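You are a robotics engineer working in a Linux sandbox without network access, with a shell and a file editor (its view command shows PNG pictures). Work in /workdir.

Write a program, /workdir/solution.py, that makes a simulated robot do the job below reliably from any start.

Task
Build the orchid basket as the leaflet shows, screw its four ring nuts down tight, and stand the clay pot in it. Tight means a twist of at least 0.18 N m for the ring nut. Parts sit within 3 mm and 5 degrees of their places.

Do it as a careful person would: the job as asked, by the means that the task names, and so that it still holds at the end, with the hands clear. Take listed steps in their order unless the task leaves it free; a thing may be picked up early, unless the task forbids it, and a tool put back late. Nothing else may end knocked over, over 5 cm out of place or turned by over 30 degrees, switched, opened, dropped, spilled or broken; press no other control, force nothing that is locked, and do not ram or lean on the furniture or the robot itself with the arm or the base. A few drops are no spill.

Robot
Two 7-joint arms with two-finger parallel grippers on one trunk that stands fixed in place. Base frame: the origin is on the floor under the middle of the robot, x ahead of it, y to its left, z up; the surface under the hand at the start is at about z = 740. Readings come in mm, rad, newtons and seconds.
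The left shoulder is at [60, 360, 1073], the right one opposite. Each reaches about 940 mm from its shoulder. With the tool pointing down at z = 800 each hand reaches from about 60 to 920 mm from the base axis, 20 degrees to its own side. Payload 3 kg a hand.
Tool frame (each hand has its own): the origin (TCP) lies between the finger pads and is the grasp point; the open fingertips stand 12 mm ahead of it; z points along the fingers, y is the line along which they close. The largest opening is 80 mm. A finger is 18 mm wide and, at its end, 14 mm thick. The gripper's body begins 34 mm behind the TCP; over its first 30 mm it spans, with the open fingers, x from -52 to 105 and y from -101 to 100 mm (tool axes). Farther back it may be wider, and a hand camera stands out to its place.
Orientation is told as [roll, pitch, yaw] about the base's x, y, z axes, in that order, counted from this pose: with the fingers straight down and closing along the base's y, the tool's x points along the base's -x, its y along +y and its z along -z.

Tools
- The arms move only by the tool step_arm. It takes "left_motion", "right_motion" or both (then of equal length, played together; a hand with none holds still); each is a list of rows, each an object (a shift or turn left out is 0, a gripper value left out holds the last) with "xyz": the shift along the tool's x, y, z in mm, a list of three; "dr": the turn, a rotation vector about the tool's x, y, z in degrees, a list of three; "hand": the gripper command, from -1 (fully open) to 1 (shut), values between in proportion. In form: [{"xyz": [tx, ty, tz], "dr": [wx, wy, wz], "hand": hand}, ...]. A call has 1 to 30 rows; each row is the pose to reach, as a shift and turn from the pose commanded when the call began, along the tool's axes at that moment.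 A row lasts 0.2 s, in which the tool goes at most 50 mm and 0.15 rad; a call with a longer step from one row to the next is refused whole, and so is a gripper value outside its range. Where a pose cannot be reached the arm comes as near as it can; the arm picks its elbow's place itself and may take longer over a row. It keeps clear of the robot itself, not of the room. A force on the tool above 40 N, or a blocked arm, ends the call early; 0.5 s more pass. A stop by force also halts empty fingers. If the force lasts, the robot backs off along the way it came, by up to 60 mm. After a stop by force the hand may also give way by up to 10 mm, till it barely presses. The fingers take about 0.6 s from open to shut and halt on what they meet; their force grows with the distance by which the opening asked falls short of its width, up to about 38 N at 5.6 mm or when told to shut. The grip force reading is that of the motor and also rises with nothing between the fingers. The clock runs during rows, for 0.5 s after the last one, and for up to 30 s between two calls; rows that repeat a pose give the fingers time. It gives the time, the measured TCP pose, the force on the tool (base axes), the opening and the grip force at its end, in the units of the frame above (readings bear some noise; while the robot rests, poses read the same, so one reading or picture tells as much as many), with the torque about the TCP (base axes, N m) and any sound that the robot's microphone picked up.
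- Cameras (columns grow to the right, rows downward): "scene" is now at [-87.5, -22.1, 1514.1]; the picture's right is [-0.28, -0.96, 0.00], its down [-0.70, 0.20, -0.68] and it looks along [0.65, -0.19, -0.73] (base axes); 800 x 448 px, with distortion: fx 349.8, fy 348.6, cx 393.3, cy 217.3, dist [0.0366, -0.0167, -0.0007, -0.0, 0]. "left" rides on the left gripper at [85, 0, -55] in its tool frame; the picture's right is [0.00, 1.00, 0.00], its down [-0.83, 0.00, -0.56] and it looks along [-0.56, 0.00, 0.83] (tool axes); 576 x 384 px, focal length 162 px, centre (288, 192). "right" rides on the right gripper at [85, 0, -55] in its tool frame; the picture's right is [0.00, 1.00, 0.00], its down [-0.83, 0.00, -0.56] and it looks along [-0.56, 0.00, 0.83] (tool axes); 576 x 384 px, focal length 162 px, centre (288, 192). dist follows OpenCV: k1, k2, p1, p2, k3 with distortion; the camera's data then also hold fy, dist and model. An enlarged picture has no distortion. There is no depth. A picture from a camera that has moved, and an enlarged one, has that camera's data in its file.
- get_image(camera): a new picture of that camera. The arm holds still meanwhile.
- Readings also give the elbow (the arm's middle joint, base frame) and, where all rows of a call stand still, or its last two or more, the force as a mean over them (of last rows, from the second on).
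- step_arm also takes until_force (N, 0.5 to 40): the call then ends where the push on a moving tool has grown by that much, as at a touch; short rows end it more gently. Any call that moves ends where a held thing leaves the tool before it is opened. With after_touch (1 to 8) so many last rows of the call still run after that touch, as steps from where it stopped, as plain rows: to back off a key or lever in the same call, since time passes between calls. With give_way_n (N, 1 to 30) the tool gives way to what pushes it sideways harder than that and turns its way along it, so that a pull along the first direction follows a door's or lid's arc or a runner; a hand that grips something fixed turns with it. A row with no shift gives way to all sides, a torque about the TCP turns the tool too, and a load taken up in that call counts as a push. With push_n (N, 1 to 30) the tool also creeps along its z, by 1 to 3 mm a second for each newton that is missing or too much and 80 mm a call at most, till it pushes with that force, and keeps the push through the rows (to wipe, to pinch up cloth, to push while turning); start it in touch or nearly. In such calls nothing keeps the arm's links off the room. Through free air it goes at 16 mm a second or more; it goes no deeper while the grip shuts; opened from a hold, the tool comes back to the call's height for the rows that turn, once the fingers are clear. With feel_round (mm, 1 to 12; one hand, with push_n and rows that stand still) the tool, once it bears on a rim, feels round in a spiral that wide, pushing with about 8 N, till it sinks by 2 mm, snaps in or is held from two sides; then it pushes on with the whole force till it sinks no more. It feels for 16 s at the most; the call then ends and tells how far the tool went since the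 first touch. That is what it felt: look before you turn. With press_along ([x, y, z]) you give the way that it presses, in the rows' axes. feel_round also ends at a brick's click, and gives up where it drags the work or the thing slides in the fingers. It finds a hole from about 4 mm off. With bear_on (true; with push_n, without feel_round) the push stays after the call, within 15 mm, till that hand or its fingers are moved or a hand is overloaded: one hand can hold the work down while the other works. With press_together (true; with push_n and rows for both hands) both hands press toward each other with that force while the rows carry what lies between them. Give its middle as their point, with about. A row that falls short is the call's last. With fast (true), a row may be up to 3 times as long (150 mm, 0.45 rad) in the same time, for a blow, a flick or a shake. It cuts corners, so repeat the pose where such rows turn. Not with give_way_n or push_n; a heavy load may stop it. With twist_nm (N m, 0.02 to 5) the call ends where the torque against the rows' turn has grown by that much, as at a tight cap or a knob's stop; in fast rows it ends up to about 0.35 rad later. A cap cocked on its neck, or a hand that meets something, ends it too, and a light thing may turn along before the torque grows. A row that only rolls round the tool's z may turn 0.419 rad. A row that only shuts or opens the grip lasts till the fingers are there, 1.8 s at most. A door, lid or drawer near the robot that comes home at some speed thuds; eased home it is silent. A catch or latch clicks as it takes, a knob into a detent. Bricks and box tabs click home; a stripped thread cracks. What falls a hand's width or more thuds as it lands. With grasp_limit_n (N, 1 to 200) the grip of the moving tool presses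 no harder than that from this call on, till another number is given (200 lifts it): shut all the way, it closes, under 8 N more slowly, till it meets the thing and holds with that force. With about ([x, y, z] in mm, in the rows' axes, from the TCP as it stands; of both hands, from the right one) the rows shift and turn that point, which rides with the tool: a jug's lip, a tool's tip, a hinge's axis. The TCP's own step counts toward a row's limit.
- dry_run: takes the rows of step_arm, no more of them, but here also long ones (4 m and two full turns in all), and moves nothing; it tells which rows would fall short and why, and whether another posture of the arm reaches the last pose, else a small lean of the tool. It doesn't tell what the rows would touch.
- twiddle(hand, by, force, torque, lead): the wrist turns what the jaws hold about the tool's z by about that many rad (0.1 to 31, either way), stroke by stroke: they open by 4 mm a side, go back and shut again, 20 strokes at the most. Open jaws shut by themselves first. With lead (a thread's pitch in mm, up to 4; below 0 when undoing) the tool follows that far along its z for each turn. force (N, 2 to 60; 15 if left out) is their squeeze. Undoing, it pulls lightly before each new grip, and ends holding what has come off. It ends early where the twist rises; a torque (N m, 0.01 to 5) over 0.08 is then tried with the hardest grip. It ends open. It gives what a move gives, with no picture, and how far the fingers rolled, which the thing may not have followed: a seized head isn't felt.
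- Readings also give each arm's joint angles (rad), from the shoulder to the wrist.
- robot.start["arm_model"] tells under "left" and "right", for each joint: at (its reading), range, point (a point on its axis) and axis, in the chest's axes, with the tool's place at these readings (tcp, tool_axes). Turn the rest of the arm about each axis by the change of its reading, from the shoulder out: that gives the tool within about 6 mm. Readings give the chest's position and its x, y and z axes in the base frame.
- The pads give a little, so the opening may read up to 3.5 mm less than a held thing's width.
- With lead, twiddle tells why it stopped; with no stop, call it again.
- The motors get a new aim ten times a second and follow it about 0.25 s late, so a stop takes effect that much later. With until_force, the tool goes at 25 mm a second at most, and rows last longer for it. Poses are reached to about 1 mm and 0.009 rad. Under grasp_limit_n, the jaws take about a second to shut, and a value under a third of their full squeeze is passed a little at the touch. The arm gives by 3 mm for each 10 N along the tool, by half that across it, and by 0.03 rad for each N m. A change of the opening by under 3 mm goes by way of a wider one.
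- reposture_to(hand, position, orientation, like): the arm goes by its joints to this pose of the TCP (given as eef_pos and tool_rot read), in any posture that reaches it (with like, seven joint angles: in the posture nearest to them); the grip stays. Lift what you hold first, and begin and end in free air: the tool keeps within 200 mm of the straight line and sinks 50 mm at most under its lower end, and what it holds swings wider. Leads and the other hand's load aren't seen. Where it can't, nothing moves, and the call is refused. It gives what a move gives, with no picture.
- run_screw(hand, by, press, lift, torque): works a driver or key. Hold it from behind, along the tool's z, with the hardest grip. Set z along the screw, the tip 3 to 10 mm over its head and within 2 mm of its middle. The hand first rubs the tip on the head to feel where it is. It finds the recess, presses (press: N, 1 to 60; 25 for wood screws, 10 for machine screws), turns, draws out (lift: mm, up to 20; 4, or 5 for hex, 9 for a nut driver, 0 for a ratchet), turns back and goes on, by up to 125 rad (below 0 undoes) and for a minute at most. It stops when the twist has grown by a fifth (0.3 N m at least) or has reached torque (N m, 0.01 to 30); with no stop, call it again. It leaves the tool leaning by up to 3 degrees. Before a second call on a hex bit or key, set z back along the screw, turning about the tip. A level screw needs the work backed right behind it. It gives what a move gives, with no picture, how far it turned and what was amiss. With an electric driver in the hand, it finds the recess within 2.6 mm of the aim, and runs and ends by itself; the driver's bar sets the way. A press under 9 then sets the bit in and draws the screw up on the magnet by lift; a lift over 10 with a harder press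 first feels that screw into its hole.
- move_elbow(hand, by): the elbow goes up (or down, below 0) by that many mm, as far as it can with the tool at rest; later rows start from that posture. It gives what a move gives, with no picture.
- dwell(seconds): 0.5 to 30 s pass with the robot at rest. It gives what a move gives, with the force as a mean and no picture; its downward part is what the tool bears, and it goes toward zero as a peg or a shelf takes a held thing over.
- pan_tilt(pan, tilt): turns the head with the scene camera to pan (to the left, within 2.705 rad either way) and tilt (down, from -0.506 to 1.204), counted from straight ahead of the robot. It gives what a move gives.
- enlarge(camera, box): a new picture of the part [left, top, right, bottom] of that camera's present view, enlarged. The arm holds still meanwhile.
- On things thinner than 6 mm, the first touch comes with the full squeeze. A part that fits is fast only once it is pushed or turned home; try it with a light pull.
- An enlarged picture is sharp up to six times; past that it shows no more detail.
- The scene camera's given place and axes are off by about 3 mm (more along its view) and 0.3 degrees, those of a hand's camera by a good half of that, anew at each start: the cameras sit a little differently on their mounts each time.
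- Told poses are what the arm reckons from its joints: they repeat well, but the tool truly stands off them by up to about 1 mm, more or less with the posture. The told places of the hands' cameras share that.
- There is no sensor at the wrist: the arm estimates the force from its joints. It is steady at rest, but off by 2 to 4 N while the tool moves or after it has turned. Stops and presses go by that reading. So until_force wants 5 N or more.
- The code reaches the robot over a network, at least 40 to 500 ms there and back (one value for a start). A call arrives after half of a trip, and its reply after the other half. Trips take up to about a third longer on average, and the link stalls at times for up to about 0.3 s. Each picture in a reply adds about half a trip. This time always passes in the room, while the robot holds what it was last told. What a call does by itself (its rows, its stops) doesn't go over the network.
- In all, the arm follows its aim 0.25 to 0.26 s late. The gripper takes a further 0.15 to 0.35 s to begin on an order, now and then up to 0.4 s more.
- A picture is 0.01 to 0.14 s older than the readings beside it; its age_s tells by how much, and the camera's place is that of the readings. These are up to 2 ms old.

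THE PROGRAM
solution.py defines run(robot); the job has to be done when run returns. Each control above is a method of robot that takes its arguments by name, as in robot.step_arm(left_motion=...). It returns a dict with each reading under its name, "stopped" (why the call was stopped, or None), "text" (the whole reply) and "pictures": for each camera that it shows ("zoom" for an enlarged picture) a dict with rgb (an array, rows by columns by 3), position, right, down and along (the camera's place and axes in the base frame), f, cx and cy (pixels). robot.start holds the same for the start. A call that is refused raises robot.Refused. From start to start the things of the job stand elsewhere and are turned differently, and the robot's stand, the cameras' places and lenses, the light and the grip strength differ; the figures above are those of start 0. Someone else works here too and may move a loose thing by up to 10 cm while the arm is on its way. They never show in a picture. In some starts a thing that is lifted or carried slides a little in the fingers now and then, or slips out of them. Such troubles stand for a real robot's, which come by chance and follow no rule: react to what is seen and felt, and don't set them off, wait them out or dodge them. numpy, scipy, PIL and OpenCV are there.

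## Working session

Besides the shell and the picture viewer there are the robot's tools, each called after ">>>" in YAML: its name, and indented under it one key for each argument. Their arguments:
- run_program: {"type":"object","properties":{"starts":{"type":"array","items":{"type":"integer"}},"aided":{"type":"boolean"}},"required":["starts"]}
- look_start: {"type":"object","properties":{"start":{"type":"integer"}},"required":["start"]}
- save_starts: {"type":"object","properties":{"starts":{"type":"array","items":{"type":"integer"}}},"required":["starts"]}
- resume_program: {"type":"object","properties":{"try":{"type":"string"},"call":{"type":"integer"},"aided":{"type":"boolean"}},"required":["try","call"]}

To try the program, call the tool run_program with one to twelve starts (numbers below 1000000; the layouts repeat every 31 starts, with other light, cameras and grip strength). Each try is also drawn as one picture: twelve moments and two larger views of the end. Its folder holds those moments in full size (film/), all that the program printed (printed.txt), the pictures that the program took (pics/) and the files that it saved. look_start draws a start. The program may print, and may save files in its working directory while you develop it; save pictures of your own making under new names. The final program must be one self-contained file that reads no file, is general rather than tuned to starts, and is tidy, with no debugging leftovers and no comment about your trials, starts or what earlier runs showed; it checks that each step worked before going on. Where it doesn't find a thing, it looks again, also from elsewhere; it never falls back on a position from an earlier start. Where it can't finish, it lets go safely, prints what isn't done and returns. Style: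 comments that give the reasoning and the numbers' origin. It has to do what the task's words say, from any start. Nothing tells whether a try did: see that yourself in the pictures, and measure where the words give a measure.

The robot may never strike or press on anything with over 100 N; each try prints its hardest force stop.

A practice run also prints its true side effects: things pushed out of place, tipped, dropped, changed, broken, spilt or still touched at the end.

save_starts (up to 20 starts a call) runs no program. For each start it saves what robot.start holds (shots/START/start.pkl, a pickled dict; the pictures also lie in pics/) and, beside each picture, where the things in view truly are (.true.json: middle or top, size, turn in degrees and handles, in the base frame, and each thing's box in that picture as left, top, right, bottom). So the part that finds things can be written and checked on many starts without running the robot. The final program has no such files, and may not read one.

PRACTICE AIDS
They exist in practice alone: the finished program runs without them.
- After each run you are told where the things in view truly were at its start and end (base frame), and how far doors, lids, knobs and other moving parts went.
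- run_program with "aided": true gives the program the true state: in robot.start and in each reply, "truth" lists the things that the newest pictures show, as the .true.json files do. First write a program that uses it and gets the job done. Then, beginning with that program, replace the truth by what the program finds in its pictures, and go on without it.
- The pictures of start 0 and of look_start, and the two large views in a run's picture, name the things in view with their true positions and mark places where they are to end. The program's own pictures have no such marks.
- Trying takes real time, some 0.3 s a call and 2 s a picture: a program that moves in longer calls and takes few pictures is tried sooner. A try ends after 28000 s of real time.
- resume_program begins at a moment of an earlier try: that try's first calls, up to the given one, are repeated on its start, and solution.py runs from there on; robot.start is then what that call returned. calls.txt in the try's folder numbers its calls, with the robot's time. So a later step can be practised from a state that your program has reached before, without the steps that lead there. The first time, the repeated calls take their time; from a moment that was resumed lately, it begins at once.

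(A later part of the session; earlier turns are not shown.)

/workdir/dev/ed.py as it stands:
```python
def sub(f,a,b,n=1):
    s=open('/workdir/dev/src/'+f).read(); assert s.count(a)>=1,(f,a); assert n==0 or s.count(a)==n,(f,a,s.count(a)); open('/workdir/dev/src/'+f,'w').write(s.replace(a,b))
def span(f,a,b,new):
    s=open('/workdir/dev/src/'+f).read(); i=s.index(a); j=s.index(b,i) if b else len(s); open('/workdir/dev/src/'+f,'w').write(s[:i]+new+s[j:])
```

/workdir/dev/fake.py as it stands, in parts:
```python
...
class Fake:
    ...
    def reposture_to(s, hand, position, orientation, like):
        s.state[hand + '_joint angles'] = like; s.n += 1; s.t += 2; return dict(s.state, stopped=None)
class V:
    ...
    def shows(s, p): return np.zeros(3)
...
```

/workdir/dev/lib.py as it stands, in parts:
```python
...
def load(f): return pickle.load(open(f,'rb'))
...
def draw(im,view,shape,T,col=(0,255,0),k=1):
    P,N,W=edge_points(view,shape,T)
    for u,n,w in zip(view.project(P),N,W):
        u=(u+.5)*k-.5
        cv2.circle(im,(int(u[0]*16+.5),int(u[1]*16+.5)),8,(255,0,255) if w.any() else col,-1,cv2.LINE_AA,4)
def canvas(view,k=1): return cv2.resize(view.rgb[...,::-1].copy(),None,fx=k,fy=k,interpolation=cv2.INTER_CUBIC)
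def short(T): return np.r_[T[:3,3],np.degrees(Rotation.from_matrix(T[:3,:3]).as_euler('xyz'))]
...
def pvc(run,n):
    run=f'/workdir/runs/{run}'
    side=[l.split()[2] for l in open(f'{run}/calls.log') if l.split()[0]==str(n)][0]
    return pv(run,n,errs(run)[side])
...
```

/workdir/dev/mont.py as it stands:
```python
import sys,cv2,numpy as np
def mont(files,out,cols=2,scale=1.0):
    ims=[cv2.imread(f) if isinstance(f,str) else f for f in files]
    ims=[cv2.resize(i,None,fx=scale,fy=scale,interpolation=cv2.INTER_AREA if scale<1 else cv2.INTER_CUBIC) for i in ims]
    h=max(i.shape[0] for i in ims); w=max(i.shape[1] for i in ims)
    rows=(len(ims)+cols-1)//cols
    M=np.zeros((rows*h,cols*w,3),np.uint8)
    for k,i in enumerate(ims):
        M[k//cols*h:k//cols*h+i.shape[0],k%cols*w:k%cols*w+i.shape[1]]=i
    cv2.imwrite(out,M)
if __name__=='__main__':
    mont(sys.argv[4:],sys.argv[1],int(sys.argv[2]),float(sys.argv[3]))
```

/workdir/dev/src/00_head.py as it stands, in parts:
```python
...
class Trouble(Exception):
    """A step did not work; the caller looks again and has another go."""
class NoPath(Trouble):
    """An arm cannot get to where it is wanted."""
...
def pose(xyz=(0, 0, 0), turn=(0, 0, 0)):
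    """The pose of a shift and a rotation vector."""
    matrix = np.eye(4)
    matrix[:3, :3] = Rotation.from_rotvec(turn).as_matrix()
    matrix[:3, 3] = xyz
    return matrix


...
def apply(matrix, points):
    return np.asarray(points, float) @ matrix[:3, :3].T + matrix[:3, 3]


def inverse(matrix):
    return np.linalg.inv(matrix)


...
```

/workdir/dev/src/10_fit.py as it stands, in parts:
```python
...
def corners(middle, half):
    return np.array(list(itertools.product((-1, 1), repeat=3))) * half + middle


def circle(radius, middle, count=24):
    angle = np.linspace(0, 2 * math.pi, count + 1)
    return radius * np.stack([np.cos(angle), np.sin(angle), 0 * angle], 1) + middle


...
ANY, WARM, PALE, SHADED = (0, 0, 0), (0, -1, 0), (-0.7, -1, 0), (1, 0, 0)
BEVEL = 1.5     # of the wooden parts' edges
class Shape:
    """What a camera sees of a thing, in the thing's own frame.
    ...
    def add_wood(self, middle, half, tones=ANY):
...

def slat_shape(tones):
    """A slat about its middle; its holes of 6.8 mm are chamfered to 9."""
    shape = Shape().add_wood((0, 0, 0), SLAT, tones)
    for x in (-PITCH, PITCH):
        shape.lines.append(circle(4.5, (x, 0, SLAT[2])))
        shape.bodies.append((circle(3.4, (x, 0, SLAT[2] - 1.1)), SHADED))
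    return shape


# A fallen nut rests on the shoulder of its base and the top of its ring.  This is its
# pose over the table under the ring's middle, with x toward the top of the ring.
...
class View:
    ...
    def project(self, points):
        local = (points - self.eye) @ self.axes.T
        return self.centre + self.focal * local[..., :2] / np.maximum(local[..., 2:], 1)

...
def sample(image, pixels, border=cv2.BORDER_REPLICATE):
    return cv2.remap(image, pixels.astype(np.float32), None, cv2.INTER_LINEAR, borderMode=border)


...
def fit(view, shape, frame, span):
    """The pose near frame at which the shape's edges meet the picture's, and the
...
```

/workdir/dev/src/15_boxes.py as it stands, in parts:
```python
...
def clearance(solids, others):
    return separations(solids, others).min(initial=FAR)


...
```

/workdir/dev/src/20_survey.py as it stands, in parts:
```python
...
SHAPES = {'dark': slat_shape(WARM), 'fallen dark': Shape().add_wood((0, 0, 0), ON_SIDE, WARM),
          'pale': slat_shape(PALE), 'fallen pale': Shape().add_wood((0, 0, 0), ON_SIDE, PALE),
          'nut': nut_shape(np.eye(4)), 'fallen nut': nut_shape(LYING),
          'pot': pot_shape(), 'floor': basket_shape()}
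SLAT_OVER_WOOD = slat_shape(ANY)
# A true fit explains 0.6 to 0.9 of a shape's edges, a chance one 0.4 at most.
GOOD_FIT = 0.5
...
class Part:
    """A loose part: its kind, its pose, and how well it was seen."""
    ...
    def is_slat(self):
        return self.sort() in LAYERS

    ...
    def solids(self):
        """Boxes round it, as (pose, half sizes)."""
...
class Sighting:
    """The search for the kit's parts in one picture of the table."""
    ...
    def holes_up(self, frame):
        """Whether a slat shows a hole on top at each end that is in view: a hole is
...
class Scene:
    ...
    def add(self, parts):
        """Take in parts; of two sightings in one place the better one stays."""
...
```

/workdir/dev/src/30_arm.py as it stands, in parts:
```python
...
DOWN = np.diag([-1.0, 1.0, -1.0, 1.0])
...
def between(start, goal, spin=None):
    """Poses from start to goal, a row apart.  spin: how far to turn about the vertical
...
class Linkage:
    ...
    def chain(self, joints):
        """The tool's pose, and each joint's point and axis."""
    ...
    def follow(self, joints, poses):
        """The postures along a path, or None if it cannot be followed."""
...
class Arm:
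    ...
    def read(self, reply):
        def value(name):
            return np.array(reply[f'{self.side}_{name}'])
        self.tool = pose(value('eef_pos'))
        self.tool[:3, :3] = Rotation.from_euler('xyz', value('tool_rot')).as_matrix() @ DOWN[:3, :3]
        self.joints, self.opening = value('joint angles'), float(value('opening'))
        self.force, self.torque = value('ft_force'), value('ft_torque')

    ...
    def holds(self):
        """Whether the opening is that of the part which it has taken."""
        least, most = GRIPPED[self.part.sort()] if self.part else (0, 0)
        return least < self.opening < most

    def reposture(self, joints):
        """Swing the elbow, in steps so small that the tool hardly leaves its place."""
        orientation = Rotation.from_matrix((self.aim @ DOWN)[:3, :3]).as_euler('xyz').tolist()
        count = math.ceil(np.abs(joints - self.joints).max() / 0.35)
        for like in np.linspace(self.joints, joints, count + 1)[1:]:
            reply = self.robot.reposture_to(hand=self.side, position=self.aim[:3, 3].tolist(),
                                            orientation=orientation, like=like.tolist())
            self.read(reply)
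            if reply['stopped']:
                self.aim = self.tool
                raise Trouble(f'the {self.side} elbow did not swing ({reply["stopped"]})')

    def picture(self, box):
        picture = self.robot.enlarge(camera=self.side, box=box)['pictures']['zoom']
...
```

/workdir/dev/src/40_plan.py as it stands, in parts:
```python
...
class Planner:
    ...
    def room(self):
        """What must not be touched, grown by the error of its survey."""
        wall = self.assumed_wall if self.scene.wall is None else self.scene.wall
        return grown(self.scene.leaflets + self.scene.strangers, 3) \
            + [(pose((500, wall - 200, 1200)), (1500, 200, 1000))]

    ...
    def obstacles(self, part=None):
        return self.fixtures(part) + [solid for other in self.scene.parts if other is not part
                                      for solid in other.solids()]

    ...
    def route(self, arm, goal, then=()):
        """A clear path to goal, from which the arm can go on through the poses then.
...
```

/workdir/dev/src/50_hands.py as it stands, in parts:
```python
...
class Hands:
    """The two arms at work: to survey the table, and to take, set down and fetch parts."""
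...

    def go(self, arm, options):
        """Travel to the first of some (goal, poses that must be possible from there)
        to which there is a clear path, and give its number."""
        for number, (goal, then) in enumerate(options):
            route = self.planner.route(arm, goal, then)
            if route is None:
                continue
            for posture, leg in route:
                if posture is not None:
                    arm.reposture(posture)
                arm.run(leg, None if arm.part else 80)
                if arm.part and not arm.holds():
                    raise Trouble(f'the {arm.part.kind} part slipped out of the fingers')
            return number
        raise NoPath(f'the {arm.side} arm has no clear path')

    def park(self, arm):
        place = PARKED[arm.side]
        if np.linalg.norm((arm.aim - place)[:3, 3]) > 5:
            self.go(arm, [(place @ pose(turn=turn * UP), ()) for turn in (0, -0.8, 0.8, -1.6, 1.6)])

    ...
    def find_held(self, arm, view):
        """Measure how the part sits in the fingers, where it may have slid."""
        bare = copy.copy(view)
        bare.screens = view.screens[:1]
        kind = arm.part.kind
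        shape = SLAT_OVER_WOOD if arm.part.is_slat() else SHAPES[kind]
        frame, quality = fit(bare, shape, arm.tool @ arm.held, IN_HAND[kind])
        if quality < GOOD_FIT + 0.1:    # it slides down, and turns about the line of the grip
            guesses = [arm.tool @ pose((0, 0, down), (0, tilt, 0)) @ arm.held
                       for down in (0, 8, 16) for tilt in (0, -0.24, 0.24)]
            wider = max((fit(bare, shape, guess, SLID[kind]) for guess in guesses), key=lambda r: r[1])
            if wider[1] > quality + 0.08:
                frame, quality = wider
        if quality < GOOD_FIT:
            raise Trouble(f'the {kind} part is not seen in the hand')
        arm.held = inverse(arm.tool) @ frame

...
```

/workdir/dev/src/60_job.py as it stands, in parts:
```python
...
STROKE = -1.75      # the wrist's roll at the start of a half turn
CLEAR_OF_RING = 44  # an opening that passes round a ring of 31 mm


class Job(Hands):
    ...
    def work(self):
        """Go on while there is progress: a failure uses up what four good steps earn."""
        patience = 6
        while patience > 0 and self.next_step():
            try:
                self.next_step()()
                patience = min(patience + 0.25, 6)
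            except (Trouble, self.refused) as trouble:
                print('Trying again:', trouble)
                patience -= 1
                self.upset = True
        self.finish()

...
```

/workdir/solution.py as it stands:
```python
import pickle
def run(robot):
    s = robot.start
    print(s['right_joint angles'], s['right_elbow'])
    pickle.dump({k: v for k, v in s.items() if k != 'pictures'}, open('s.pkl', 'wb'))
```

>>> resume_program:
  try: "runs/031_start126"
  call: 59

```text
start 126: the program ran to its end; ended at 125 s after 0 calls; force stops 0; side effects: none; picture: runs/033_start126/film.png
truly, at the start (base frame, mm): basket floor middle [671.0, -97.0, 792.0], turned -91.0 degrees; dark slat middle [580.0, 125.0, 748.0], turned -85.0 degrees; dark slat middle [634.0, 139.0, 748.0], turned -91.0 degrees; pale slat middle [438.0, -315.0, 748.0], turned -161.0 degrees; pale slat middle [587.0, -343.0, 748.0], turned -109.0 degrees; dark slat middle [430.0, 38.0, 748.0], turned -38.0 degrees; dark slat middle [699.0, 106.0, 748.0], turned -106.0 degrees; pale slat middle [811.0, -119.0, 748.0], turned -78.0 degrees; pale slat middle [741.0, -423.0, 748.0], turned 69.0 degrees; dark slat middle [784.0, 124.0, 748.0], turned -85.0 degrees; dark slat middle [825.0, 115.0, 748.0], turned -90.0 degrees; clay pot middle [889.0, -418.0, 785.0], turned 101.0 degrees; ring nut middle [484.0, -71.0, 761.0], turned -92.0 degrees; ring nut middle [493.0, -166.0, 761.0], turned 126.0 degrees; ring nut middle [620.0, -204.0, 761.0], turned 180.0 degrees; ring nut middle [545.0, -79.0, 761.0], turned 72.0 degrees
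truly, at the end (base frame, mm): basket floor middle [445.0, 0.0, 792.0], turned -91.0 degrees; dark slat middle [580.0, 125.0, 748.0], turned -85.0 degrees; dark slat middle [634.0, 139.0, 748.0], turned -91.0 degrees; pale slat middle [438.0, -315.0, 748.0], turned -161.0 degrees; pale slat middle [587.0, -343.0, 748.0], turned -109.0 degrees; dark slat middle [434.0, 201.0, 748.0], turned -39.0 degrees; dark slat middle [699.0, 106.0, 748.0], turned -106.0 degrees; pale slat middle [811.0, -119.0, 748.0], turned -78.0 degrees; pale slat middle [741.0, -423.0, 748.0], turned 69.0 degrees; dark slat middle [784.0, 124.0, 748.0], turned -85.0 degrees; dark slat middle [825.0, 115.0, 748.0], turned -90.0 degrees; clay pot middle [889.0, -418.0, 785.0], turned 101.0 degrees; ring nut middle [460.0, -225.0, 761.0], turned -180.0 degrees; ring nut middle [493.0, -166.0, 761.0], turned 126.0 degrees; ring nut middle [620.0, -204.0, 761.0], turned 180.0 degrees; ring nut middle [559.0, -250.0, 761.0], turned 72.0 degrees
[0.805, 0.0, -0.058, 2.625, 0.003, 0.511, 1.541] [120.1, -304.0, 1388.9]
```

```bash
cd /workdir/dev; export OMP_NUM_THREADS=1 OPENBLAS_NUM_THREADS=1; cat > d7.py <<'EOF'
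from lib import *
s=load('/workdir/runs/033_start126/s.pkl'); d=load('/workdir/runs/031_start126/st59.pkl')
class R: start=s; Refused=KeyError
J=Job(R); J.scene.__dict__.update(d['scene']); J.scene.parts=[Part(k,f) for k,f in J.scene.parts]
arm=J.arms[0]; L=arm.linkage; P=J.planner
wall=P.room()[-1:]
others=P.obstacles()+J.arms[1].solids()+[HEAD]
print('start room', clearance(L.solids(arm.joints),others), clearance(L.solids(arm.joints),wall))
for turn in (0,-.8,.8):
  r=P.route(arm,PARKED['right']@pose(turn=turn*UP))
  if r is None: print('none',turn); continue
  q=arm.joints
  for post,leg in r:
    print('leg',post,len(leg))
    if post is not None: q=post
    for k,qq in enumerate(L.follow(q,leg)):
        print(k+1,short(leg[k]@DOWN),qq,round(clearance(L.solids(qq),wall)),L.chain(qq)[1][3]); q=qq
  break
print(L.limits.T)
EOF
python d7.py
```

```text
start room 46.59449462338853 60.0
leg [ 0.09 -0.    0.66  2.63  0.    0.51  1.54] 9
1 [377.78 -99.6  912.53   0.25   0.1  -40.54] [ 0.06 -0.15  0.65  2.68  0.17  0.58  1.27] 60 [  75.09 -309.13 1395.24]
2 [ 378.06 -133.4   935.97    0.22    0.09  -35.47] [ 0.08 -0.28  0.58  2.73  0.25  0.66  1.05] 60 [  35.18 -316.79 1395.74]
3 [ 378.33 -167.2   959.4     0.19    0.08  -30.41] [ 0.09 -0.4   0.49  2.76  0.28  0.75  0.87] 60 [   1.26 -326.34 1392.46]
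4 [ 378.61 -201.    982.83    0.16    0.06  -25.34] [ 0.09 -0.5   0.4   2.79  0.26  0.84  0.71] 57 [ -27.62 -335.52 1386.62]
5 [ 378.89 -234.8  1006.27    0.13    0.05  -20.27] [ 0.07 -0.59  0.31  2.79  0.22  0.93  0.56] 52 [ -51.55 -343.06 1379.43]
6 [ 379.17 -268.6  1029.7     0.1     0.04  -15.2 ] [ 0.05 -0.66  0.23  2.78  0.16  1.01  0.41] 52 [ -70.35 -348.66 1372.17]
7 [ 379.44 -302.4  1053.13    0.06    0.03  -10.14] [ 0.03 -0.71  0.14  2.76  0.11  1.09  0.27] 54 [ -83.98 -352.71 1365.98]
8 [ 379.72 -336.2  1076.57    0.03    0.01   -5.07] [ 0.01 -0.74  0.06  2.72  0.05  1.16  0.12] 58 [ -92.73 -355.98 1361.58]
9 [ 380. -370. 1100.   -0.    0.    0.] [-0.01 -0.76 -0.02  2.67 -0.01  1.23 -0.02] 58 [ -97.12 -359.27 1359.24]
[[-2.86 -1.73 -2.86  0.1  -2.86 -0.58 -3.65]
 [ 2.86  1.73  2.86  3.04  2.86  3.12  2.08]]
```

```bash
cd /workdir/dev; cat > x1.py <<'EOF'

import pickle
np.set_printoptions(precision=2, suppress=True, linewidth=200)
def run(robot):
    arm = Arm(robot, 'right')
    joints = np.array([0.09, 0, 0.66, 2.63, 0, 0.51, 1.54])
    orientation = Rotation.from_matrix((arm.aim @ DOWN)[:3, :3]).as_euler('xyz').tolist()
    for like in np.linspace(arm.joints, joints, 4)[1:]:
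        r = robot.reposture_to(hand='right', position=arm.aim[:3, 3].tolist(), orientation=orientation, like=like.tolist())
        print(like, r['right_joint angles'], r['right_elbow'], r['clock'])
    print(r['text'][-400:])
    path = between(arm.aim, PARKED['right'])
    for p in path[:4]:
        arm.read(r); arm.run([p]); print(arm.joints)
EOF
cat src/*.py x1.py > ../solution.py
```

```text
(no output)
```

>>> resume_program:
  try: "runs/031_start126"
  call: 59

```text
start 126: the program ran to its end; ended at 133 s after 7 calls; force stops 0; side effects: none; picture: runs/034_start126/film.png
truly, at the start (base frame, mm): basket floor middle [671.0, -97.0, 792.0], turned -91.0 degrees; dark slat middle [580.0, 125.0, 748.0], turned -85.0 degrees; dark slat middle [634.0, 139.0, 748.0], turned -91.0 degrees; pale slat middle [438.0, -315.0, 748.0], turned -161.0 degrees; pale slat middle [587.0, -343.0, 748.0], turned -109.0 degrees; dark slat middle [430.0, 38.0, 748.0], turned -38.0 degrees; dark slat middle [699.0, 106.0, 748.0], turned -106.0 degrees; pale slat middle [811.0, -119.0, 748.0], turned -78.0 degrees; pale slat middle [741.0, -423.0, 748.0], turned 69.0 degrees; dark slat middle [784.0, 124.0, 748.0], turned -85.0 degrees; dark slat middle [825.0, 115.0, 748.0], turned -90.0 degrees; clay pot middle [889.0, -418.0, 785.0], turned 101.0 degrees; ring nut middle [484.0, -71.0, 761.0], turned -92.0 degrees; ring nut middle [493.0, -166.0, 761.0], turned 126.0 degrees; ring nut middle [620.0, -204.0, 761.0], turned 180.0 degrees; ring nut middle [545.0, -79.0, 761.0], turned 72.0 degrees
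truly, at the end (base frame, mm): basket floor middle [445.0, 0.0, 792.0], turned -91.0 degrees; dark slat middle [580.0, 125.0, 748.0], turned -85.0 degrees; dark slat middle [634.0, 139.0, 748.0], turned -91.0 degrees; pale slat middle [438.0, -315.0, 748.0], turned -161.0 degrees; pale slat middle [587.0, -343.0, 748.0], turned -109.0 degrees; dark slat middle [434.0, 201.0, 748.0], turned -39.0 degrees; dark slat middle [699.0, 106.0, 748.0], turned -106.0 degrees; pale slat middle [811.0, -119.0, 748.0], turned -78.0 degrees; pale slat middle [741.0, -423.0, 748.0], turned 69.0 degrees; dark slat middle [784.0, 124.0, 748.0], turned -85.0 degrees; dark slat middle [825.0, 115.0, 748.0], turned -90.0 degrees; clay pot middle [889.0, -418.0, 785.0], turned 101.0 degrees; ring nut middle [460.0, -225.0, 761.0], turned -180.0 degrees; ring nut middle [493.0, -166.0, 761.0], turned 126.0 degrees; ring nut middle [620.0, -204.0, 761.0], turned 180.0 degrees; ring nut middle [559.0, -250.0, 761.0], turned 72.0 degrees
[0.57 0.   0.18 2.63 0.   0.51 1.54] [0.805, 0.0, -0.058, 2.625, 0.005, 0.513, 1.539] [121.0, -304.0, 1389.0] 126.0
[0.33 0.   0.42 2.63 0.   0.51 1.54] [0.805, 0.0, -0.058, 2.625, 0.005, 0.513, 1.539] [121.0, -304.0, 1389.0] 127.6
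[0.09 0.   0.66 2.63 0.   0.51 1.54] [0.805, 0.0, -0.058, 2.625, 0.005, 0.513, 1.539] [121.0, -304.0, 1389.0] 129.5
, 889.2]
right_tool_rot: [0.005, 0.002, -0.798]
right_ft_force: [0.5, -0.5, -0.2]
right_ft_torque: [-0.02, 0.07, 0.14]
right_opening: 24.4
right_grasp_force: 0.0
right_joint angles: [0.805, 0.0, -0.058, 2.625, 0.005, 0.513, 1.539]
right_elbow: [121.0, -304.0, 1389.0]
chest position: [-0.1, -0.2, 1073.0]
chest axes: [[1.0, 0.0, 0.0], [0.0, 1.0, 0.0], [0.0, 0.0, 1.0]]
head pan, tilt: [-0.122, 0.862]
[ 0.77 -0.12 -0.09  2.69 -0.01  0.57  1.4 ]
[ 0.74 -0.24 -0.12  2.73 -0.05  0.64  1.27]
[ 0.7  -0.36 -0.17  2.77 -0.09  0.73  1.14]
[ 0.66 -0.48 -0.21  2.79 -0.13  0.81  1.  ]
```

```bash
cd /workdir/runs; grep -E "!!|survey (True|False)|stand_up|carry_out . (fallen|nut)" 031_start124/log.txt | cut -c1-250; echo; for s in 126 129 143; do grep -B2 -A4 -E "!! (find_held|add_nut|carry_out|recover)" 031_start$s/log.txt | cut -c1-190; echo; done
```

```text
10    survey True {'dark': 6, 'pale': 4, 'nut': 4, 'pot': 1}[] TRUE []
48 carry_out r nut [461.4  29.2  67.1] o24 tilt 0 [330.9   0.   67.1]
293 carry_out l nut [440.9 -78.9  45.7] o24 tilt 0 
344 carry_out r nut [332.1   0.   69.1] o24 tilt 0 
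396 carry_out r nut [ 446.8 -181.   -95. ] o24 tilt 0 
447 carry_out r nut [ 456.3 -505.5   -3.4] o24 tilt 0 
457 !! add_nut Trouble('the nut has slid in the fingers') q 0.61 [ 576.1   66.5  856.3    0.     8.1 -175.6]
459 !! recover Trouble('the right arm did not arrive (stopped in row 12 (right hand): the held thing left the tool; the commanded pose is now the measured one)') q 0 [0. 0. 0. 0. 0. 0.]
468    survey True {'fallen nut': 1, 'pot': 1}[('fallen nut', [583.0, -192.0, 151.0])] TRUE [('ring', [588.0, -195.0, 747.0], 59.0, 103)]
468 carry_out r fallen nut [ 582.6 -191.8  151. ] o42 tilt 0 [ 580.9 -200.   106. ]
476 !! carry_out Trouble('the fallen nut part slipped out of the fingers') q 0.77 [ 582.7 -192.1  740.    -0.     0.   149.3]
488    survey True {'fallen nut': 1, 'pot': 1}[('fallen nut', [598.0, -214.0, -60.0])] TRUE [('ring', [596.0, -212.0, 747.0], 31.0, 103)]
488 carry_out r fallen nut [ 598.  -214.1  -59.6] o42 tilt 25 
496 stand_up open 29.3
499 !! stand_up Trouble('the nut part did not come down on the table') q 0 [0. 0. 0. 0. 0. 0.]
513    survey True {'fallen nut': 1, 'pot': 1}[('fallen nut', [639.0, -192.0, 26.0])] TRUE [('ring', [636.0, -194.0, 747.0], -64.0, 103)]
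513 carry_out r fallen nut [ 638.9 -191.7   25.5] o42 tilt 25 
524 stand_up open 29.3
525 !! stand_up Trouble('the right arm did not arrive (stopped in row 17 (right hand): the held thing left the tool; the commanded pose is now the measured one)') q 0 [0. 0. 0. 0. 0. 0.]
538    survey True {'fallen nut': 1, 'pot': 1}[('fallen nut', [707.0, -244.0, 140.0])] TRUE [('ring', [709.0, -246.0, 747.0], -127.0, 103)]
538 carry_out r fallen nut [ 706.7 -244.5  140. ] o42 tilt 25 
546 stand_up open 29.5
551    stand_up [ 705.5 -250.3  890.3    0.3   55.6  -83.3]
562    survey True {'nut': 1, 'pot': 1}[] TRUE []
562 carry_out r nut [ 703.9 -249.4   -6.5] o24 tilt 0 

162    find_held [  -6.3    1.     8.1    0.1    2.3 -180. ] q 0.57 d[-0.8 -4.8  0.1] dyaw 0.1 tilt 0
170    look_at_basket q 0.61 d[ -0.1  -1.1 -52. ] dyaw -0.3 tilt 0
170 !! find_held Trouble('the pale part is not seen in the hand') q 0.54 [444.1   8.1 885.8  -0.2   1.2 -90.1]
170 recover t=332.1 real 448
176 survey 
187    survey True {'dark': 4, 'pale': 3, 'nut': 4, 'pot': 1}[] TRUE []
187 add_slat t=366.0 real 497

218    look_round d[-0.1 -0.  -0. ] dyaw -0.5 tilt 0 q 0.71
225    look_at_basket q 0.61 d[ -0.3  -0.4 -52. ] dyaw -0.4 tilt 0
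225 !! find_held Trouble('the pale part is not seen in the hand') q 0.42 [488.2   4.  886.7   0.3  -1.  -90.8]
225 recover t=428.1 real 534
231 survey 
240    survey True {'dark': 2, 'pale': 1, 'nut': 4, 'pot': 1}[] TRUE []
240 add_slat t=458.2 real 577
--
318    look_at_basket q 0.64 d[ -1.1   0.6 -52. ] dyaw -0.4 tilt 0
319    find_held [-0.8 -0.5 25.4  0.  -5.5  0.5] q 0.76 d[ -0.3   0.4 -19.7] dyaw -0.2 tilt 0
319 !! add_nut Trouble('the nut has slid in the fingers') q 0.76 [ 423.7   63.4  876.3    0.1   -5.4 -166.2]
319 recover t=608.8 real 741
325 survey 
334    survey True {'nut': 4, 'pot': 1}[] TRUE []
334 add_nut t=641.4 real 783

23 carry_out l nut [ 459.4 -106.7  -34.9] o24 tilt 0 [ 483.4 -175.   -79.9]
26    look_round d[  2.   -1.6 -21. ] dyaw -2.6 tilt 0 q 0.63
34 !! carry_out Trouble('the nut part did not come down on the table') q 0.78 [634.3 -24.7 740.   -0.   -0.   14. ]
34 recover t=81.0 real 96
38 !! recover Trouble('the nut part did not come down on the table') q 0 [0. 0. 0. 0. 0. 0.]
38 recover t=94.4 real 119
44 survey 
54    survey True {'dark': 6, 'pale': 4, 'nut': 4, 'pot': 1}[] TRUE []
54 site_basket t=126.5 real 176
```

```bash
cd /workdir/runs; for s in 031_*/; do echo -n "${s:9:3}: "; grep "turn_home True" $s/log.txt | awk '{printf "o%s t%s | ", $5, $7}'; echo; done; grep -h -E "sound|hear|crack|thud" 031_*/calls.log | sed 's/.*\[\x27/[/' | cut -c1-120 | sort | uniq -c | sort -rn | head
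```

```text
124: o7.0 t11.26 | o7.0 t11.29 | o6.2 t11.33 | o7.2 t11.29 | 
125: o7.2 t11.30 | o6.4 t11.35 | o6.8 t11.33 | o6.8 t11.29 | 
126: o8.0 t11.36 | o8.0 t11.31 | o5.9 t11.22 | o7.1 t11.27 | 
127: o6.9 t11.26 | o7.5 t11.28 | o6.6 t11.34 | o8.5 t11.33 | 
128: o8.0 t11.40 | o7.0 t11.29 | o6.6 t11.35 | o8.0 t11.32 | 
129: o6.8 t11.33 | o6.8 t11.29 | o6.5 t11.31 | o7.6 t11.33 | 
130: o7.3 t11.30 | o8.4 t11.32 | o7.0 t11.37 | o8.0 t11.33 | 
143: o6.9 t11.33 | o7.9 t11.32 | o6.9 t11.27 | o7.4 t11.35 | 
144: o7.4 t11.31 | o7.5 t11.28 | o6.2 t11.31 | o7.2 t11.29 | 
145: o8.2 t11.29 | o8.2 t11.27 | o7.6 t11.36 | o7.7 t11.26 | 
146: o9.4 t11.38 | o7.8 t11.30 | o6.6 t11.33 | o7.4 t11.30 | 
147: o6.7 t11.27 | o7.8 t11.31 | o6.7 t11.33 | o7.0 t11.30 | 
      2 [heard: thud']
```

```bash
cd /workdir/dev; export OMP_NUM_THREADS=1 OPENBLAS_NUM_THREADS=1; cat > d7.py <<'EOF'
from lib import *
ims=[]
for run,n in (('031_start126',162),('031_start126',170),('031_start129',225),('030_start118',203)):
    v,T,tr=pvc(run,n)
    t=min((t for t in tr if 'pale' in t['name']),key=lambda t:np.linalg.norm(np.array(t['centre'])-T[:3,3]))
    print(run,n,t['centre'],t['yaw'],t.get('tilt'),short(T@DOWN),v.size)
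    im=canvas(v,1); ims.append(im)
h=max(i.shape[0] for i in ims); w=max(i.shape[1] for i in ims)
ims=[cv2.copyMakeBorder(i,0,h-i.shape[0],0,w-i.shape[1],0) for i in ims]
cv2.imwrite('/workdir/v/a.png',np.vstack([np.hstack(ims[:2]),np.hstack(ims[2:])]))
EOF
python d7.py; grep -h "find_held" ../runs/031_*/log.txt | grep -v '!!' | python3 -c "
import sys,re
import numpy as np
q=[]
for l in sys.stdin:
    v=[float(x) for x in re.search(r'\[([^\]]*)\]',l).group(1).split()]
    if v[2]<20: q.append(float(re.search(r'q ([\d.]+)',l).group(1)))
print(len(q),np.percentile(q,[0,2,5,10,25,50,75]))"
```

```text
031_start126 162 [444.0, 9.0, 887.0] 90.0 0 [444.2   -2.1  895.1    0.17  -0.17  90.13] [576 384]
031_start126 170 [445.0, 9.0, 887.0] 90.0 0 [444.9   -1.7  895.1    0.     2.12  89.9 ] [576 384]
031_start129 225 [488.0, 12.0, 887.0] 89.0 0 [489.3   -2.7  895.2   -0.11   0.11  89.61] [576 384]
030_start118 203 [447.0, -4.0, 887.0] -89.0 0 [447.2  -15.8  895.     0.23  -0.52  91.27] [576 384]
121 [0.56  0.604 0.66  0.68  0.71  0.75  0.78 ]
```

View /workdir/v/a.png

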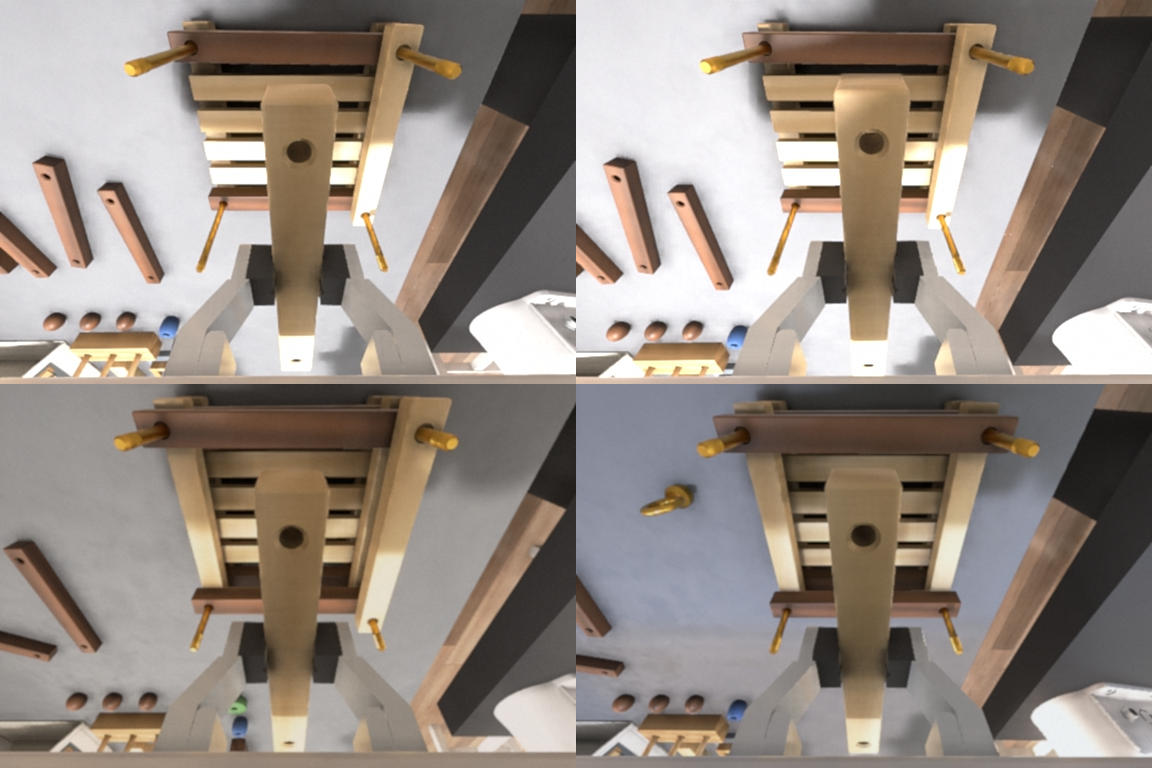

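```bash
cd /workdir/dev; export OMP_NUM_THREADS=1 OPENBLAS_NUM_THREADS=1; cat > heldset.py <<'EOF'
from lib import *
import re
out=[]
for run in sorted(glob.glob('/workdir/runs/029_*')+glob.glob('/workdir/runs/03[01]_*')):
    name=run.split('/')[-1]; kind=None
    for l in open(run+'/log.txt'):
        w=l.split()
        if len(w)>3 and w[1]=='carry_out': kind=w[3]
        if 'find_held' in l and kind in LAYERS:
            n=int(w[0]); v,T,tr=pvc(name,n)
            ts=[t for t in tr if kind in t['name']]
            if not ts: continue
            t=min(ts,key=lambda t:np.linalg.norm(np.array(t['centre'])-T[:3,3]))
            rel=apply(inverse(T),np.array(t['centre'],float))
            if np.linalg.norm(rel)<40: out.append((name,n,kind,rel,t.get('tilt')))
pickle.dump(out,open('/workdir/v/held.pkl','wb')); print(len(out))
EOF
python heldset.py; cat > d7.py <<'EOF'
from lib import *
D=load('/workdir/v/held.pkl')
ims=[]
for name,n,kind,rel,tilt in D:
    if (name,n) in (('031_start126',162),('031_start126',170),('031_start129',225),('030_start118',203)):
        v,T,tr=pvc(name,n)
        guess=T@pose((-14,0,7.5))@DOWN
        f,q=fit(v,SLAT_OVER_WOOD,guess,IN_HAND[kind]); 
        g=T@pose(rel)@DOWN; f2,q2=fit(v,SLAT_OVER_WOOD,g,(1.5,1,2,.01,.03,.01))
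        print(name,n,rel,short(inverse(T)@f@DOWN),round(q,2),short(inverse(T)@f2@DOWN),round(q2,2))
        im=canvas(v,2); draw(im,v,SLAT_OVER_WOOD,f2,k=2); ims.append(im[100:,430:730])
cv2.imwrite('/workdir/v/a.png',np.hstack(ims))
EOF
python d7.py
```

```text
359
030_start118 203 [-11.73  -0.09   8.11] [-8.79 -0.9   6.78 -0.07  0.15 -0.16] 0.54 [-11.85  -0.89   7.39  -0.2    0.14  -0.21] 0.57
031_start126 162 [-11.08   0.15   8.13] [-6.28  1.03  8.19 -0.04 -2.51  0.05] 0.5 [-11.07   1.05   8.41   0.09  -0.38  -0.03] 0.6
031_start126 170 [-10.99  -0.08   7.7 ] [-7.78  0.84  8.94  0.05 -4.18  0.04] 0.53 [-9.89  0.78  7.7  -0.18 -1.74  0.04] 0.57
031_start129 225 [-14.71   1.42   8.17] [-6.78  1.16  8.38  0.1   0.8   0.44] 0.42 [-15.8    1.11   8.59  -0.16   0.52   0.39] 0.55
```

View /workdir/v/a.png

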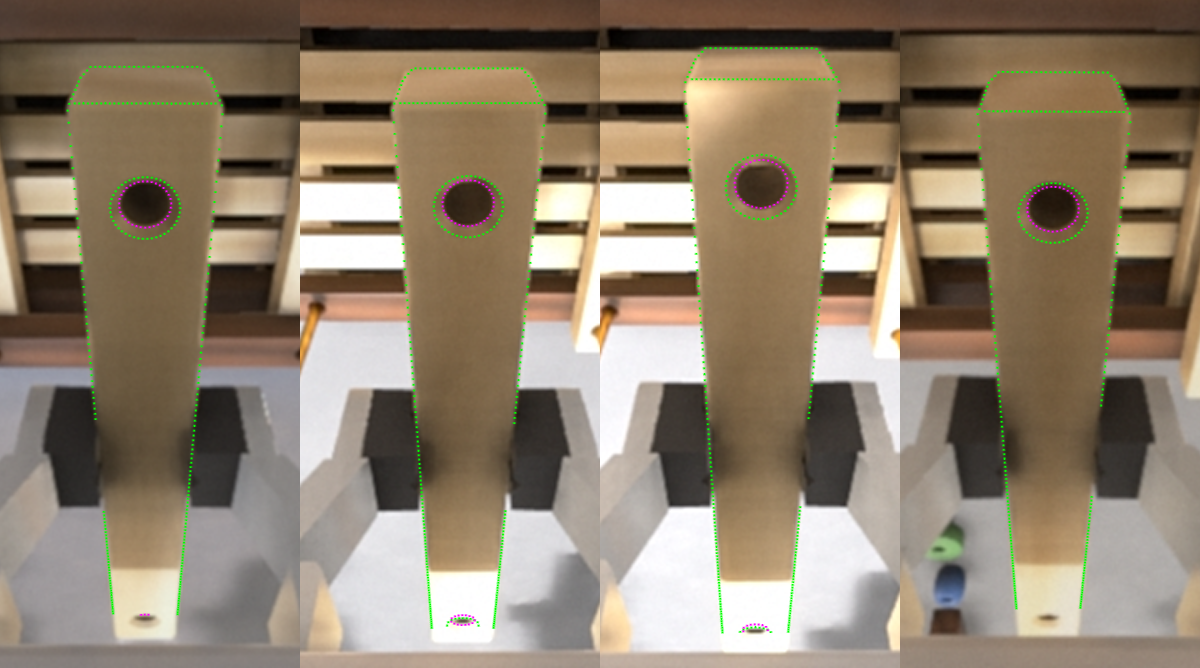

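```bash
cd /workdir/dev; export OMP_NUM_THREADS=1 OPENBLAS_NUM_THREADS=1; cat > d7.py <<'EOF'
from lib import *
D=load('/workdir/v/held.pkl')
TOP=Shape()
for y in (-9,9): TOP.lines.append(np.array([[-78,y,6.5],[78,y,6.5]],float))
for x in (-PITCH,PITCH):
    TOP.lines.append(circle(4.5,(x,0,SLAT[2]))); TOP.bodies.append((circle(3.4,(x,0,SLAT[2]-1.1)),SHADED))
TOP.boxes=SLAT_OVER_WOOD.boxes
def one(d):
    name,n,kind,rel,tilt=d
    v,T,tr=pvc(name,n); out=[]
    x0=-14 if rel[0]<-9 else -4
    guess=T@pose((x0,0,7.5))@DOWN
    def rec(r): h=inverse(T)@r[0]; out.append([*(h[:3,3]-rel),math.degrees(h[2,0]),r[1]])
    rec(fit(v,SLAT_OVER_WOOD,guess,IN_HAND[kind]))
    rec(max((fit(v,SLAT_OVER_WOOD,guess@pose((a,0,0)),(4,1.5,3,.01,.07,.015)) for a in (-10,-5,0,5,10)),key=lambda r:r[1]))
    r=fit(v,TOP,guess,IN_HAND[kind]); rec(r)
    rec(fit(v,SLAT_OVER_WOOD,r[0],(2,1,2,.01,.03,.01)))
    rec(max((fit(v,TOP,guess@pose((a,0,0)),(4,1.5,3,.01,.07,.015)) for a in (-10,-5,0,5,10)),key=lambda r:r[1]))
    return out
import multiprocessing as mp
t=time.time()
with mp.Pool(2) as p: R=np.array(p.map(one,D))
pickle.dump(R,open('/workdir/v/heldR.pkl','wb'))
print(time.time()-t)
for k in range(R.shape[1]):
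    e=R[:,k]; print(k,'x mean/sd',e[:,0].mean().round(2),e[:,0].std().round(2),'n>2.5',(abs(e[:,0])>2.5).sum(),'z',e[:,2].mean().round(2),e[:,2].std().round(2),'pitch sd',e[:,3].std().round(2),'q',np.percentile(e[:,4],[0,1,5,25,50]))
for i in np.flatnonzero((abs(R[:,:,0])>2.5).any(1)): print(D[i][:3],D[i][3].round(1),D[i][4],R[i,:,0].round(1),R[i,:,4].round(2))
EOF
python d7.py
```

```text
191.73554587364197
0 x mean/sd 0.05 0.88 n>2.5 6 z 0.48 0.83 pitch sd 0.6 q [0.42 0.53 0.65 0.72 0.75]
1 x mean/sd -0.03 0.71 n>2.5 2 z 0.45 0.79 pitch sd 0.52 q [0.49 0.56 0.66 0.72 0.76]
2 x mean/sd -0.3 0.77 n>2.5 1 z 0.72 0.83 pitch sd 0.59 q [0.59 0.64 0.69 0.76 0.78]
3 x mean/sd -0.01 0.69 n>2.5 1 z 0.44 0.78 pitch sd 0.51 q [0.54 0.57 0.65 0.72 0.75]
4 x mean/sd -0.29 0.77 n>2.5 1 z 0.7 0.84 pitch sd 0.59 q [0.59 0.65 0.69 0.76 0.78]
('029_start109', 154, 'dark') [-3.4  0.2  6.4] 0 [-0.9 -2.9 -1.5 -0.9 -1.5] [0.69 0.69 0.74 0.68 0.73]
('030_start113', 192, 'pale') [-6.1  0.4  7.3] 1 [2.9 2.7 2.5 2.6 2.5] [0.69 0.71 0.76 0.7  0.76]
('030_start118', 195, 'pale') [-11.5  -0.    7.2] 0 [ 2.7 -0.5 -1.8 -0.6 -1.7] [0.52 0.56 0.68 0.56 0.68]
('030_start118', 203, 'pale') [-11.7  -0.1   8.1] 0 [ 2.9 -0.1 -1.3 -0.1 -0.6] [0.54 0.59 0.67 0.58 0.69]
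('031_start126', 162, 'pale') [-11.1   0.2   8.1] 0 [ 4.8 -0.  -0.7  0.  -0.6] [0.5  0.61 0.69 0.6  0.68]
('031_start126', 170, 'pale') [-11.   -0.1   7.7] 0 [ 3.2  1.1 -0.5  1.  -0.5] [0.53 0.55 0.63 0.57 0.63]
('031_start129', 225, 'pale') [-14.7   1.4   8.2] 0 [ 7.9 -1.  -1.8 -1.1 -1.3] [0.42 0.49 0.63 0.54 0.64]
```

```bash
cd /workdir/dev; export OMP_NUM_THREADS=1 OPENBLAS_NUM_THREADS=1; cat > e1.py <<'EOF'
from ed import *
span('10_fit.py', "def slat_shape(tones):", "# A fallen nut rests", '''def slat_shape(tones, ends=True):
    """A slat about its middle; its holes of 6.8 mm are chamfered to 9.  Without its
    ends, only its holes and its long upper edges are left."""
    shape = Shape().add_wood((0, 0, 0), SLAT, tones)
    if not ends:
        edges = corners((0, 0, 0), SLAT - (BEVEL, 0, BEVEL))
        shape.bodies, shape.creases, shape.lines = [], [], [edges[[1, 5]], edges[[3, 7]]]
    for x in (-PITCH, PITCH):
        shape.lines.append(circle(4.5, (x, 0, SLAT[2])))
        shape.bodies.append((circle(3.4, (x, 0, SLAT[2] - 1.1)), SHADED))
    return shape


''')
sub('20_survey.py', "SLAT_OVER_WOOD = slat_shape(ANY)\n", "SLAT_OVER_WOOD, SLAT_TOP = slat_shape(ANY), slat_shape(ANY, ends=False)\n")
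sub('50_hands.py', """        shape = SLAT_OVER_WOOD if arm.part.is_slat() else SHAPES[kind]
""", """        # The floor boards beneath a slat can pass for its ends, so those are fitted last.
        shape = SLAT_TOP if arm.part.is_slat() else SHAPES[kind]
""")
sub('50_hands.py', """is not seen in the hand')
""", """is not seen in the hand')
        if arm.part.is_slat():
            frame, _ = fit(bare, SLAT_OVER_WOOD, frame, (2, 1, 2, 0.01, 0.03, 0.01))
""")
span('50_hands.py', "    def go(self, arm, options):", "    def park(self, arm):", '''    def follow(self, arm, route):
        """Run a route; False if it had to be left.  With the upper arm plumb the robot
        may keep its posture when asked for another, and would then swing its elbow off
        the planned way.  One row further on it can be asked again."""
        for posture, leg in route:
            on_plan = posture is None or arm.reposture(posture)
            arm.run(leg if on_plan else leg[:1], None if arm.part else 80)
            if arm.part and not arm.holds():
                raise Trouble(f'the {arm.part.kind} part slipped out of the fingers')
            if not on_plan:
                return False
        return True

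    def go(self, arm, options):
        """Travel to the first of some (goal, poses that must be possible from there)
        to which there is a clear path, and give its number."""
        for number, (goal, then) in enumerate(options):
            for _ in range(4):
                route = self.planner.route(arm, goal, then)
                if route is None:
                    break
                if self.follow(arm, route):
                    return number
        raise NoPath(f'the {arm.side} arm has no clear path')

''')
sub('30_arm.py', '''        """Swing the elbow, in steps so small that the tool hardly leaves its place."""''', '''        """Swing the elbow, in steps so small that the tool hardly leaves its place.
        Tells whether the joints came to where they were wanted."""''')
sub('30_arm.py', """elbow did not swing ({reply["stopped"]})')
""", """elbow did not swing ({reply["stopped"]})')
        return np.abs(joints - self.joints).max() < 0.2
""")
sub('60_job.py', "patience = 6\n", "patience = PATIENCE\n")
sub('60_job.py', "min(patience + 0.25, 6)", "min(patience + 0.25, PATIENCE)")
sub('60_job.py', "passes round a ring of 31 mm\n", "passes round a ring of 31 mm\nPATIENCE = 14       # so many failed steps in a row end the job\n")
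EOF
python e1.py; cat > d7.py <<'EOF'
from lib import *
D=load('/workdir/v/held.pkl')
class A: pass
def one(a):
    i,d=a
    name,n,kind,rel,tilt=d
    v,T,tr=pvc(name,n); out=[]; rng=np.random.default_rng(i)
    for off in ((0,0,0),(rng.choice([-1,1])*rng.uniform(13,30),0,0),(rng.uniform(-6,6),0,-rng.uniform(4,10))):
        arm=A(); arm.tool=T; arm.part=Part(kind,None); arm.held=pose(np.add((-14 if rel[0]<-9 else -4,0,7.5),off))@DOWN
        try: Hands.find_held(None,arm,v); out.append(np.linalg.norm(arm.held[:3,3]-rel))
        except Trouble: out.append(-1)
    return out
import multiprocessing as mp
sel=[(i,d) for i,d in enumerate(D) if i%6==0 or d[0] in ('030_start118','031_start126','031_start129') and d[2]=='pale']
with mp.Pool(2) as p: R=np.array(p.map(one,sel))
print(len(R),(R<0).sum(0),(R>3.2).sum(0))
for (i,d),r in zip(sel,R):
    if (r<0).any() or (r>3.2).any(): print(d[:3],r)
EOF
time python d7.py
```

```text
73 [0 9 0] [ 0 33  1]
('029_start100', 177, 'dark') [ 1.03 27.7   1.04]
('029_start101', 84, 'dark') [ 0.79 25.81  0.81]
('029_start101', 208, 'pale') [ 0.91 18.61  0.84]
('029_start102', 124, 'pale') [0.84 7.25 0.84]
('029_start103', 135, 'pale') [1.23 9.03 1.23]
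('029_start104', 94, 'pale') [1.17 6.11 1.17]
('029_start104', 232, 'dark') [1.68 7.7  1.72]
('029_start105', 150, 'dark') [0.73 5.42 0.74]
('029_start106', 186, 'pale') [ 1.5  25.76  1.52]
('029_start108', 284, 'dark') [ 1.54 22.48  1.44]
('029_start109', 134, 'dark') [ 1.39 15.34  1.41]
('029_start110', 66, 'dark') [ 1.06 21.02  1.07]
('029_start110', 197, 'pale') [ 1.34 20.11  1.31]
('029_start111', 91, 'dark') [ 0.9  19.14  0.87]
('030_start112', 187, 'pale') [ 1.25 15.63  1.25]
('030_start112', 421, 'dark') [ 1.07 24.27  1.08]
('030_start116', 169, 'pale') [0.65 3.61 0.67]
('030_start118', 79, 'dark') [0.82 4.53 0.64]
('030_start118', 97, 'pale') [ 0.78 -1.    0.91]
('030_start118', 195, 'pale') [ 0.73 -1.    0.72]
('030_start118', 203, 'pale') [ 1.09 -1.    1.13]
('030_start119', 123, 'dark') [2.22 3.35 2.24]
('030_start120', 294, 'dark') [ 2.25 -1.    2.23]
('030_start121', 166, 'dark') [ 0.88 18.99  6.89]
('030_start122', 84, 'dark') [ 1.1  16.19  1.1 ]
('030_start122', 227, 'pale') [ 1.3  36.67  1.29]
('030_start123', 257, 'dark') [1.32 8.9  1.3 ]
('031_start125', 194, 'pale') [0.74 5.84 0.55]
('031_start126', 131, 'pale') [ 1.43 25.51  1.46]
('031_start126', 197, 'pale') [ 1.79 -1.    1.81]
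('031_start126', 263, 'pale') [1.52 4.08 1.54]
('031_start126', 292, 'pale') [ 1.3  -1.    1.27]
('031_start127', 107, 'pale') [ 0.6  -1.    0.64]
('031_start129', 78, 'dark') [1.06 5.16 1.08]
('031_start129', 131, 'pale') [ 1.03 -1.    0.95]
('031_start129', 186, 'pale') [1.31 7.58 1.35]
('031_start129', 250, 'pale') [ 0.79 -1.    0.72]
('031_start130', 83, 'dark') [1.31 6.14 1.32]
('031_start130', 208, 'pale') [ 0.39 16.42  0.63]
('031_start143', 276, 'dark') [ 1.21 29.92  1.27]
('031_start144', 171, 'dark') [ 1.37 36.41  1.36]
('031_start146', 259, 'dark') [ 0.69 34.78  0.65]
real	1m25.415s
user	2m31.412s
sys	0m4.330s
```

```bash
cd /workdir/dev; export OMP_NUM_THREADS=1 OPENBLAS_NUM_THREADS=1; cat > d8.py <<'EOF'
from lib import *
D=load('/workdir/v/held.pkl'); R=load('/workdir/v/heldR.pkl')
def depths(S,frame):
    out=[]
    for x in (-PITCH, PITCH):
        hole = apply(frame, [(x + dx, dy, SLAT[2]) for dx in (-2, 0, 2) for dy in (-2, 0, 2)])
        wood = apply(frame, [(x + dx, dy, SLAT[2]) for dx in (-9, 9) for dy in (-3, 0, 3)])
        if S.view.shows(wood).all():
            hole, wood = (sample(S.light, S.view.project(points)[None]) for points in (hole, wood))
            out.append(np.abs(hole - np.median(wood)).max())
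        else: out.append(np.nan)
    return out
def one(a):
    i,d=a
    name,n,kind,rel,tilt=d
    v,T,tr=pvc(name,n); S=Sighting(v); rng=np.random.default_rng(i)
    f=T@pose(rel+R[i,3,:3])@DOWN@pose(turn=(0,-math.radians(R[i,3,3])*0,0))
    g=f@pose((rng.choice([-1,1])*rng.uniform(7,30),0,0))
    return depths(S,f)+depths(S,g)+[S.holes_up(f),S.holes_up(g)]
import multiprocessing as mp
with mp.Pool(2) as p: Q=np.array(p.map(one,list(enumerate(D))[::2]),float)
for k in range(4): print(np.isnan(Q[:,k]).sum(),np.nanpercentile(Q[:,k],[0,2,10,50,90,98,100]) if not np.isnan(Q[:,k]).all() else '')
print(Q[:,4].mean(),Q[:,5].mean())
EOF
time python d8.py
```

```text
0 [0.22 0.28 0.46 0.96 1.27 1.42 1.49]
100 [0.19 0.42 0.64 1.16 1.53 1.7  1.77]
56 [0.01 0.02 0.03 0.08 0.59 1.07 1.82]
99 [0.01 0.02 0.04 0.12 0.28 0.42 0.51]
0.9777777777777777 0.12777777777777777
real	0m1.524s
user	0m2.214s
sys	0m0.425s
```

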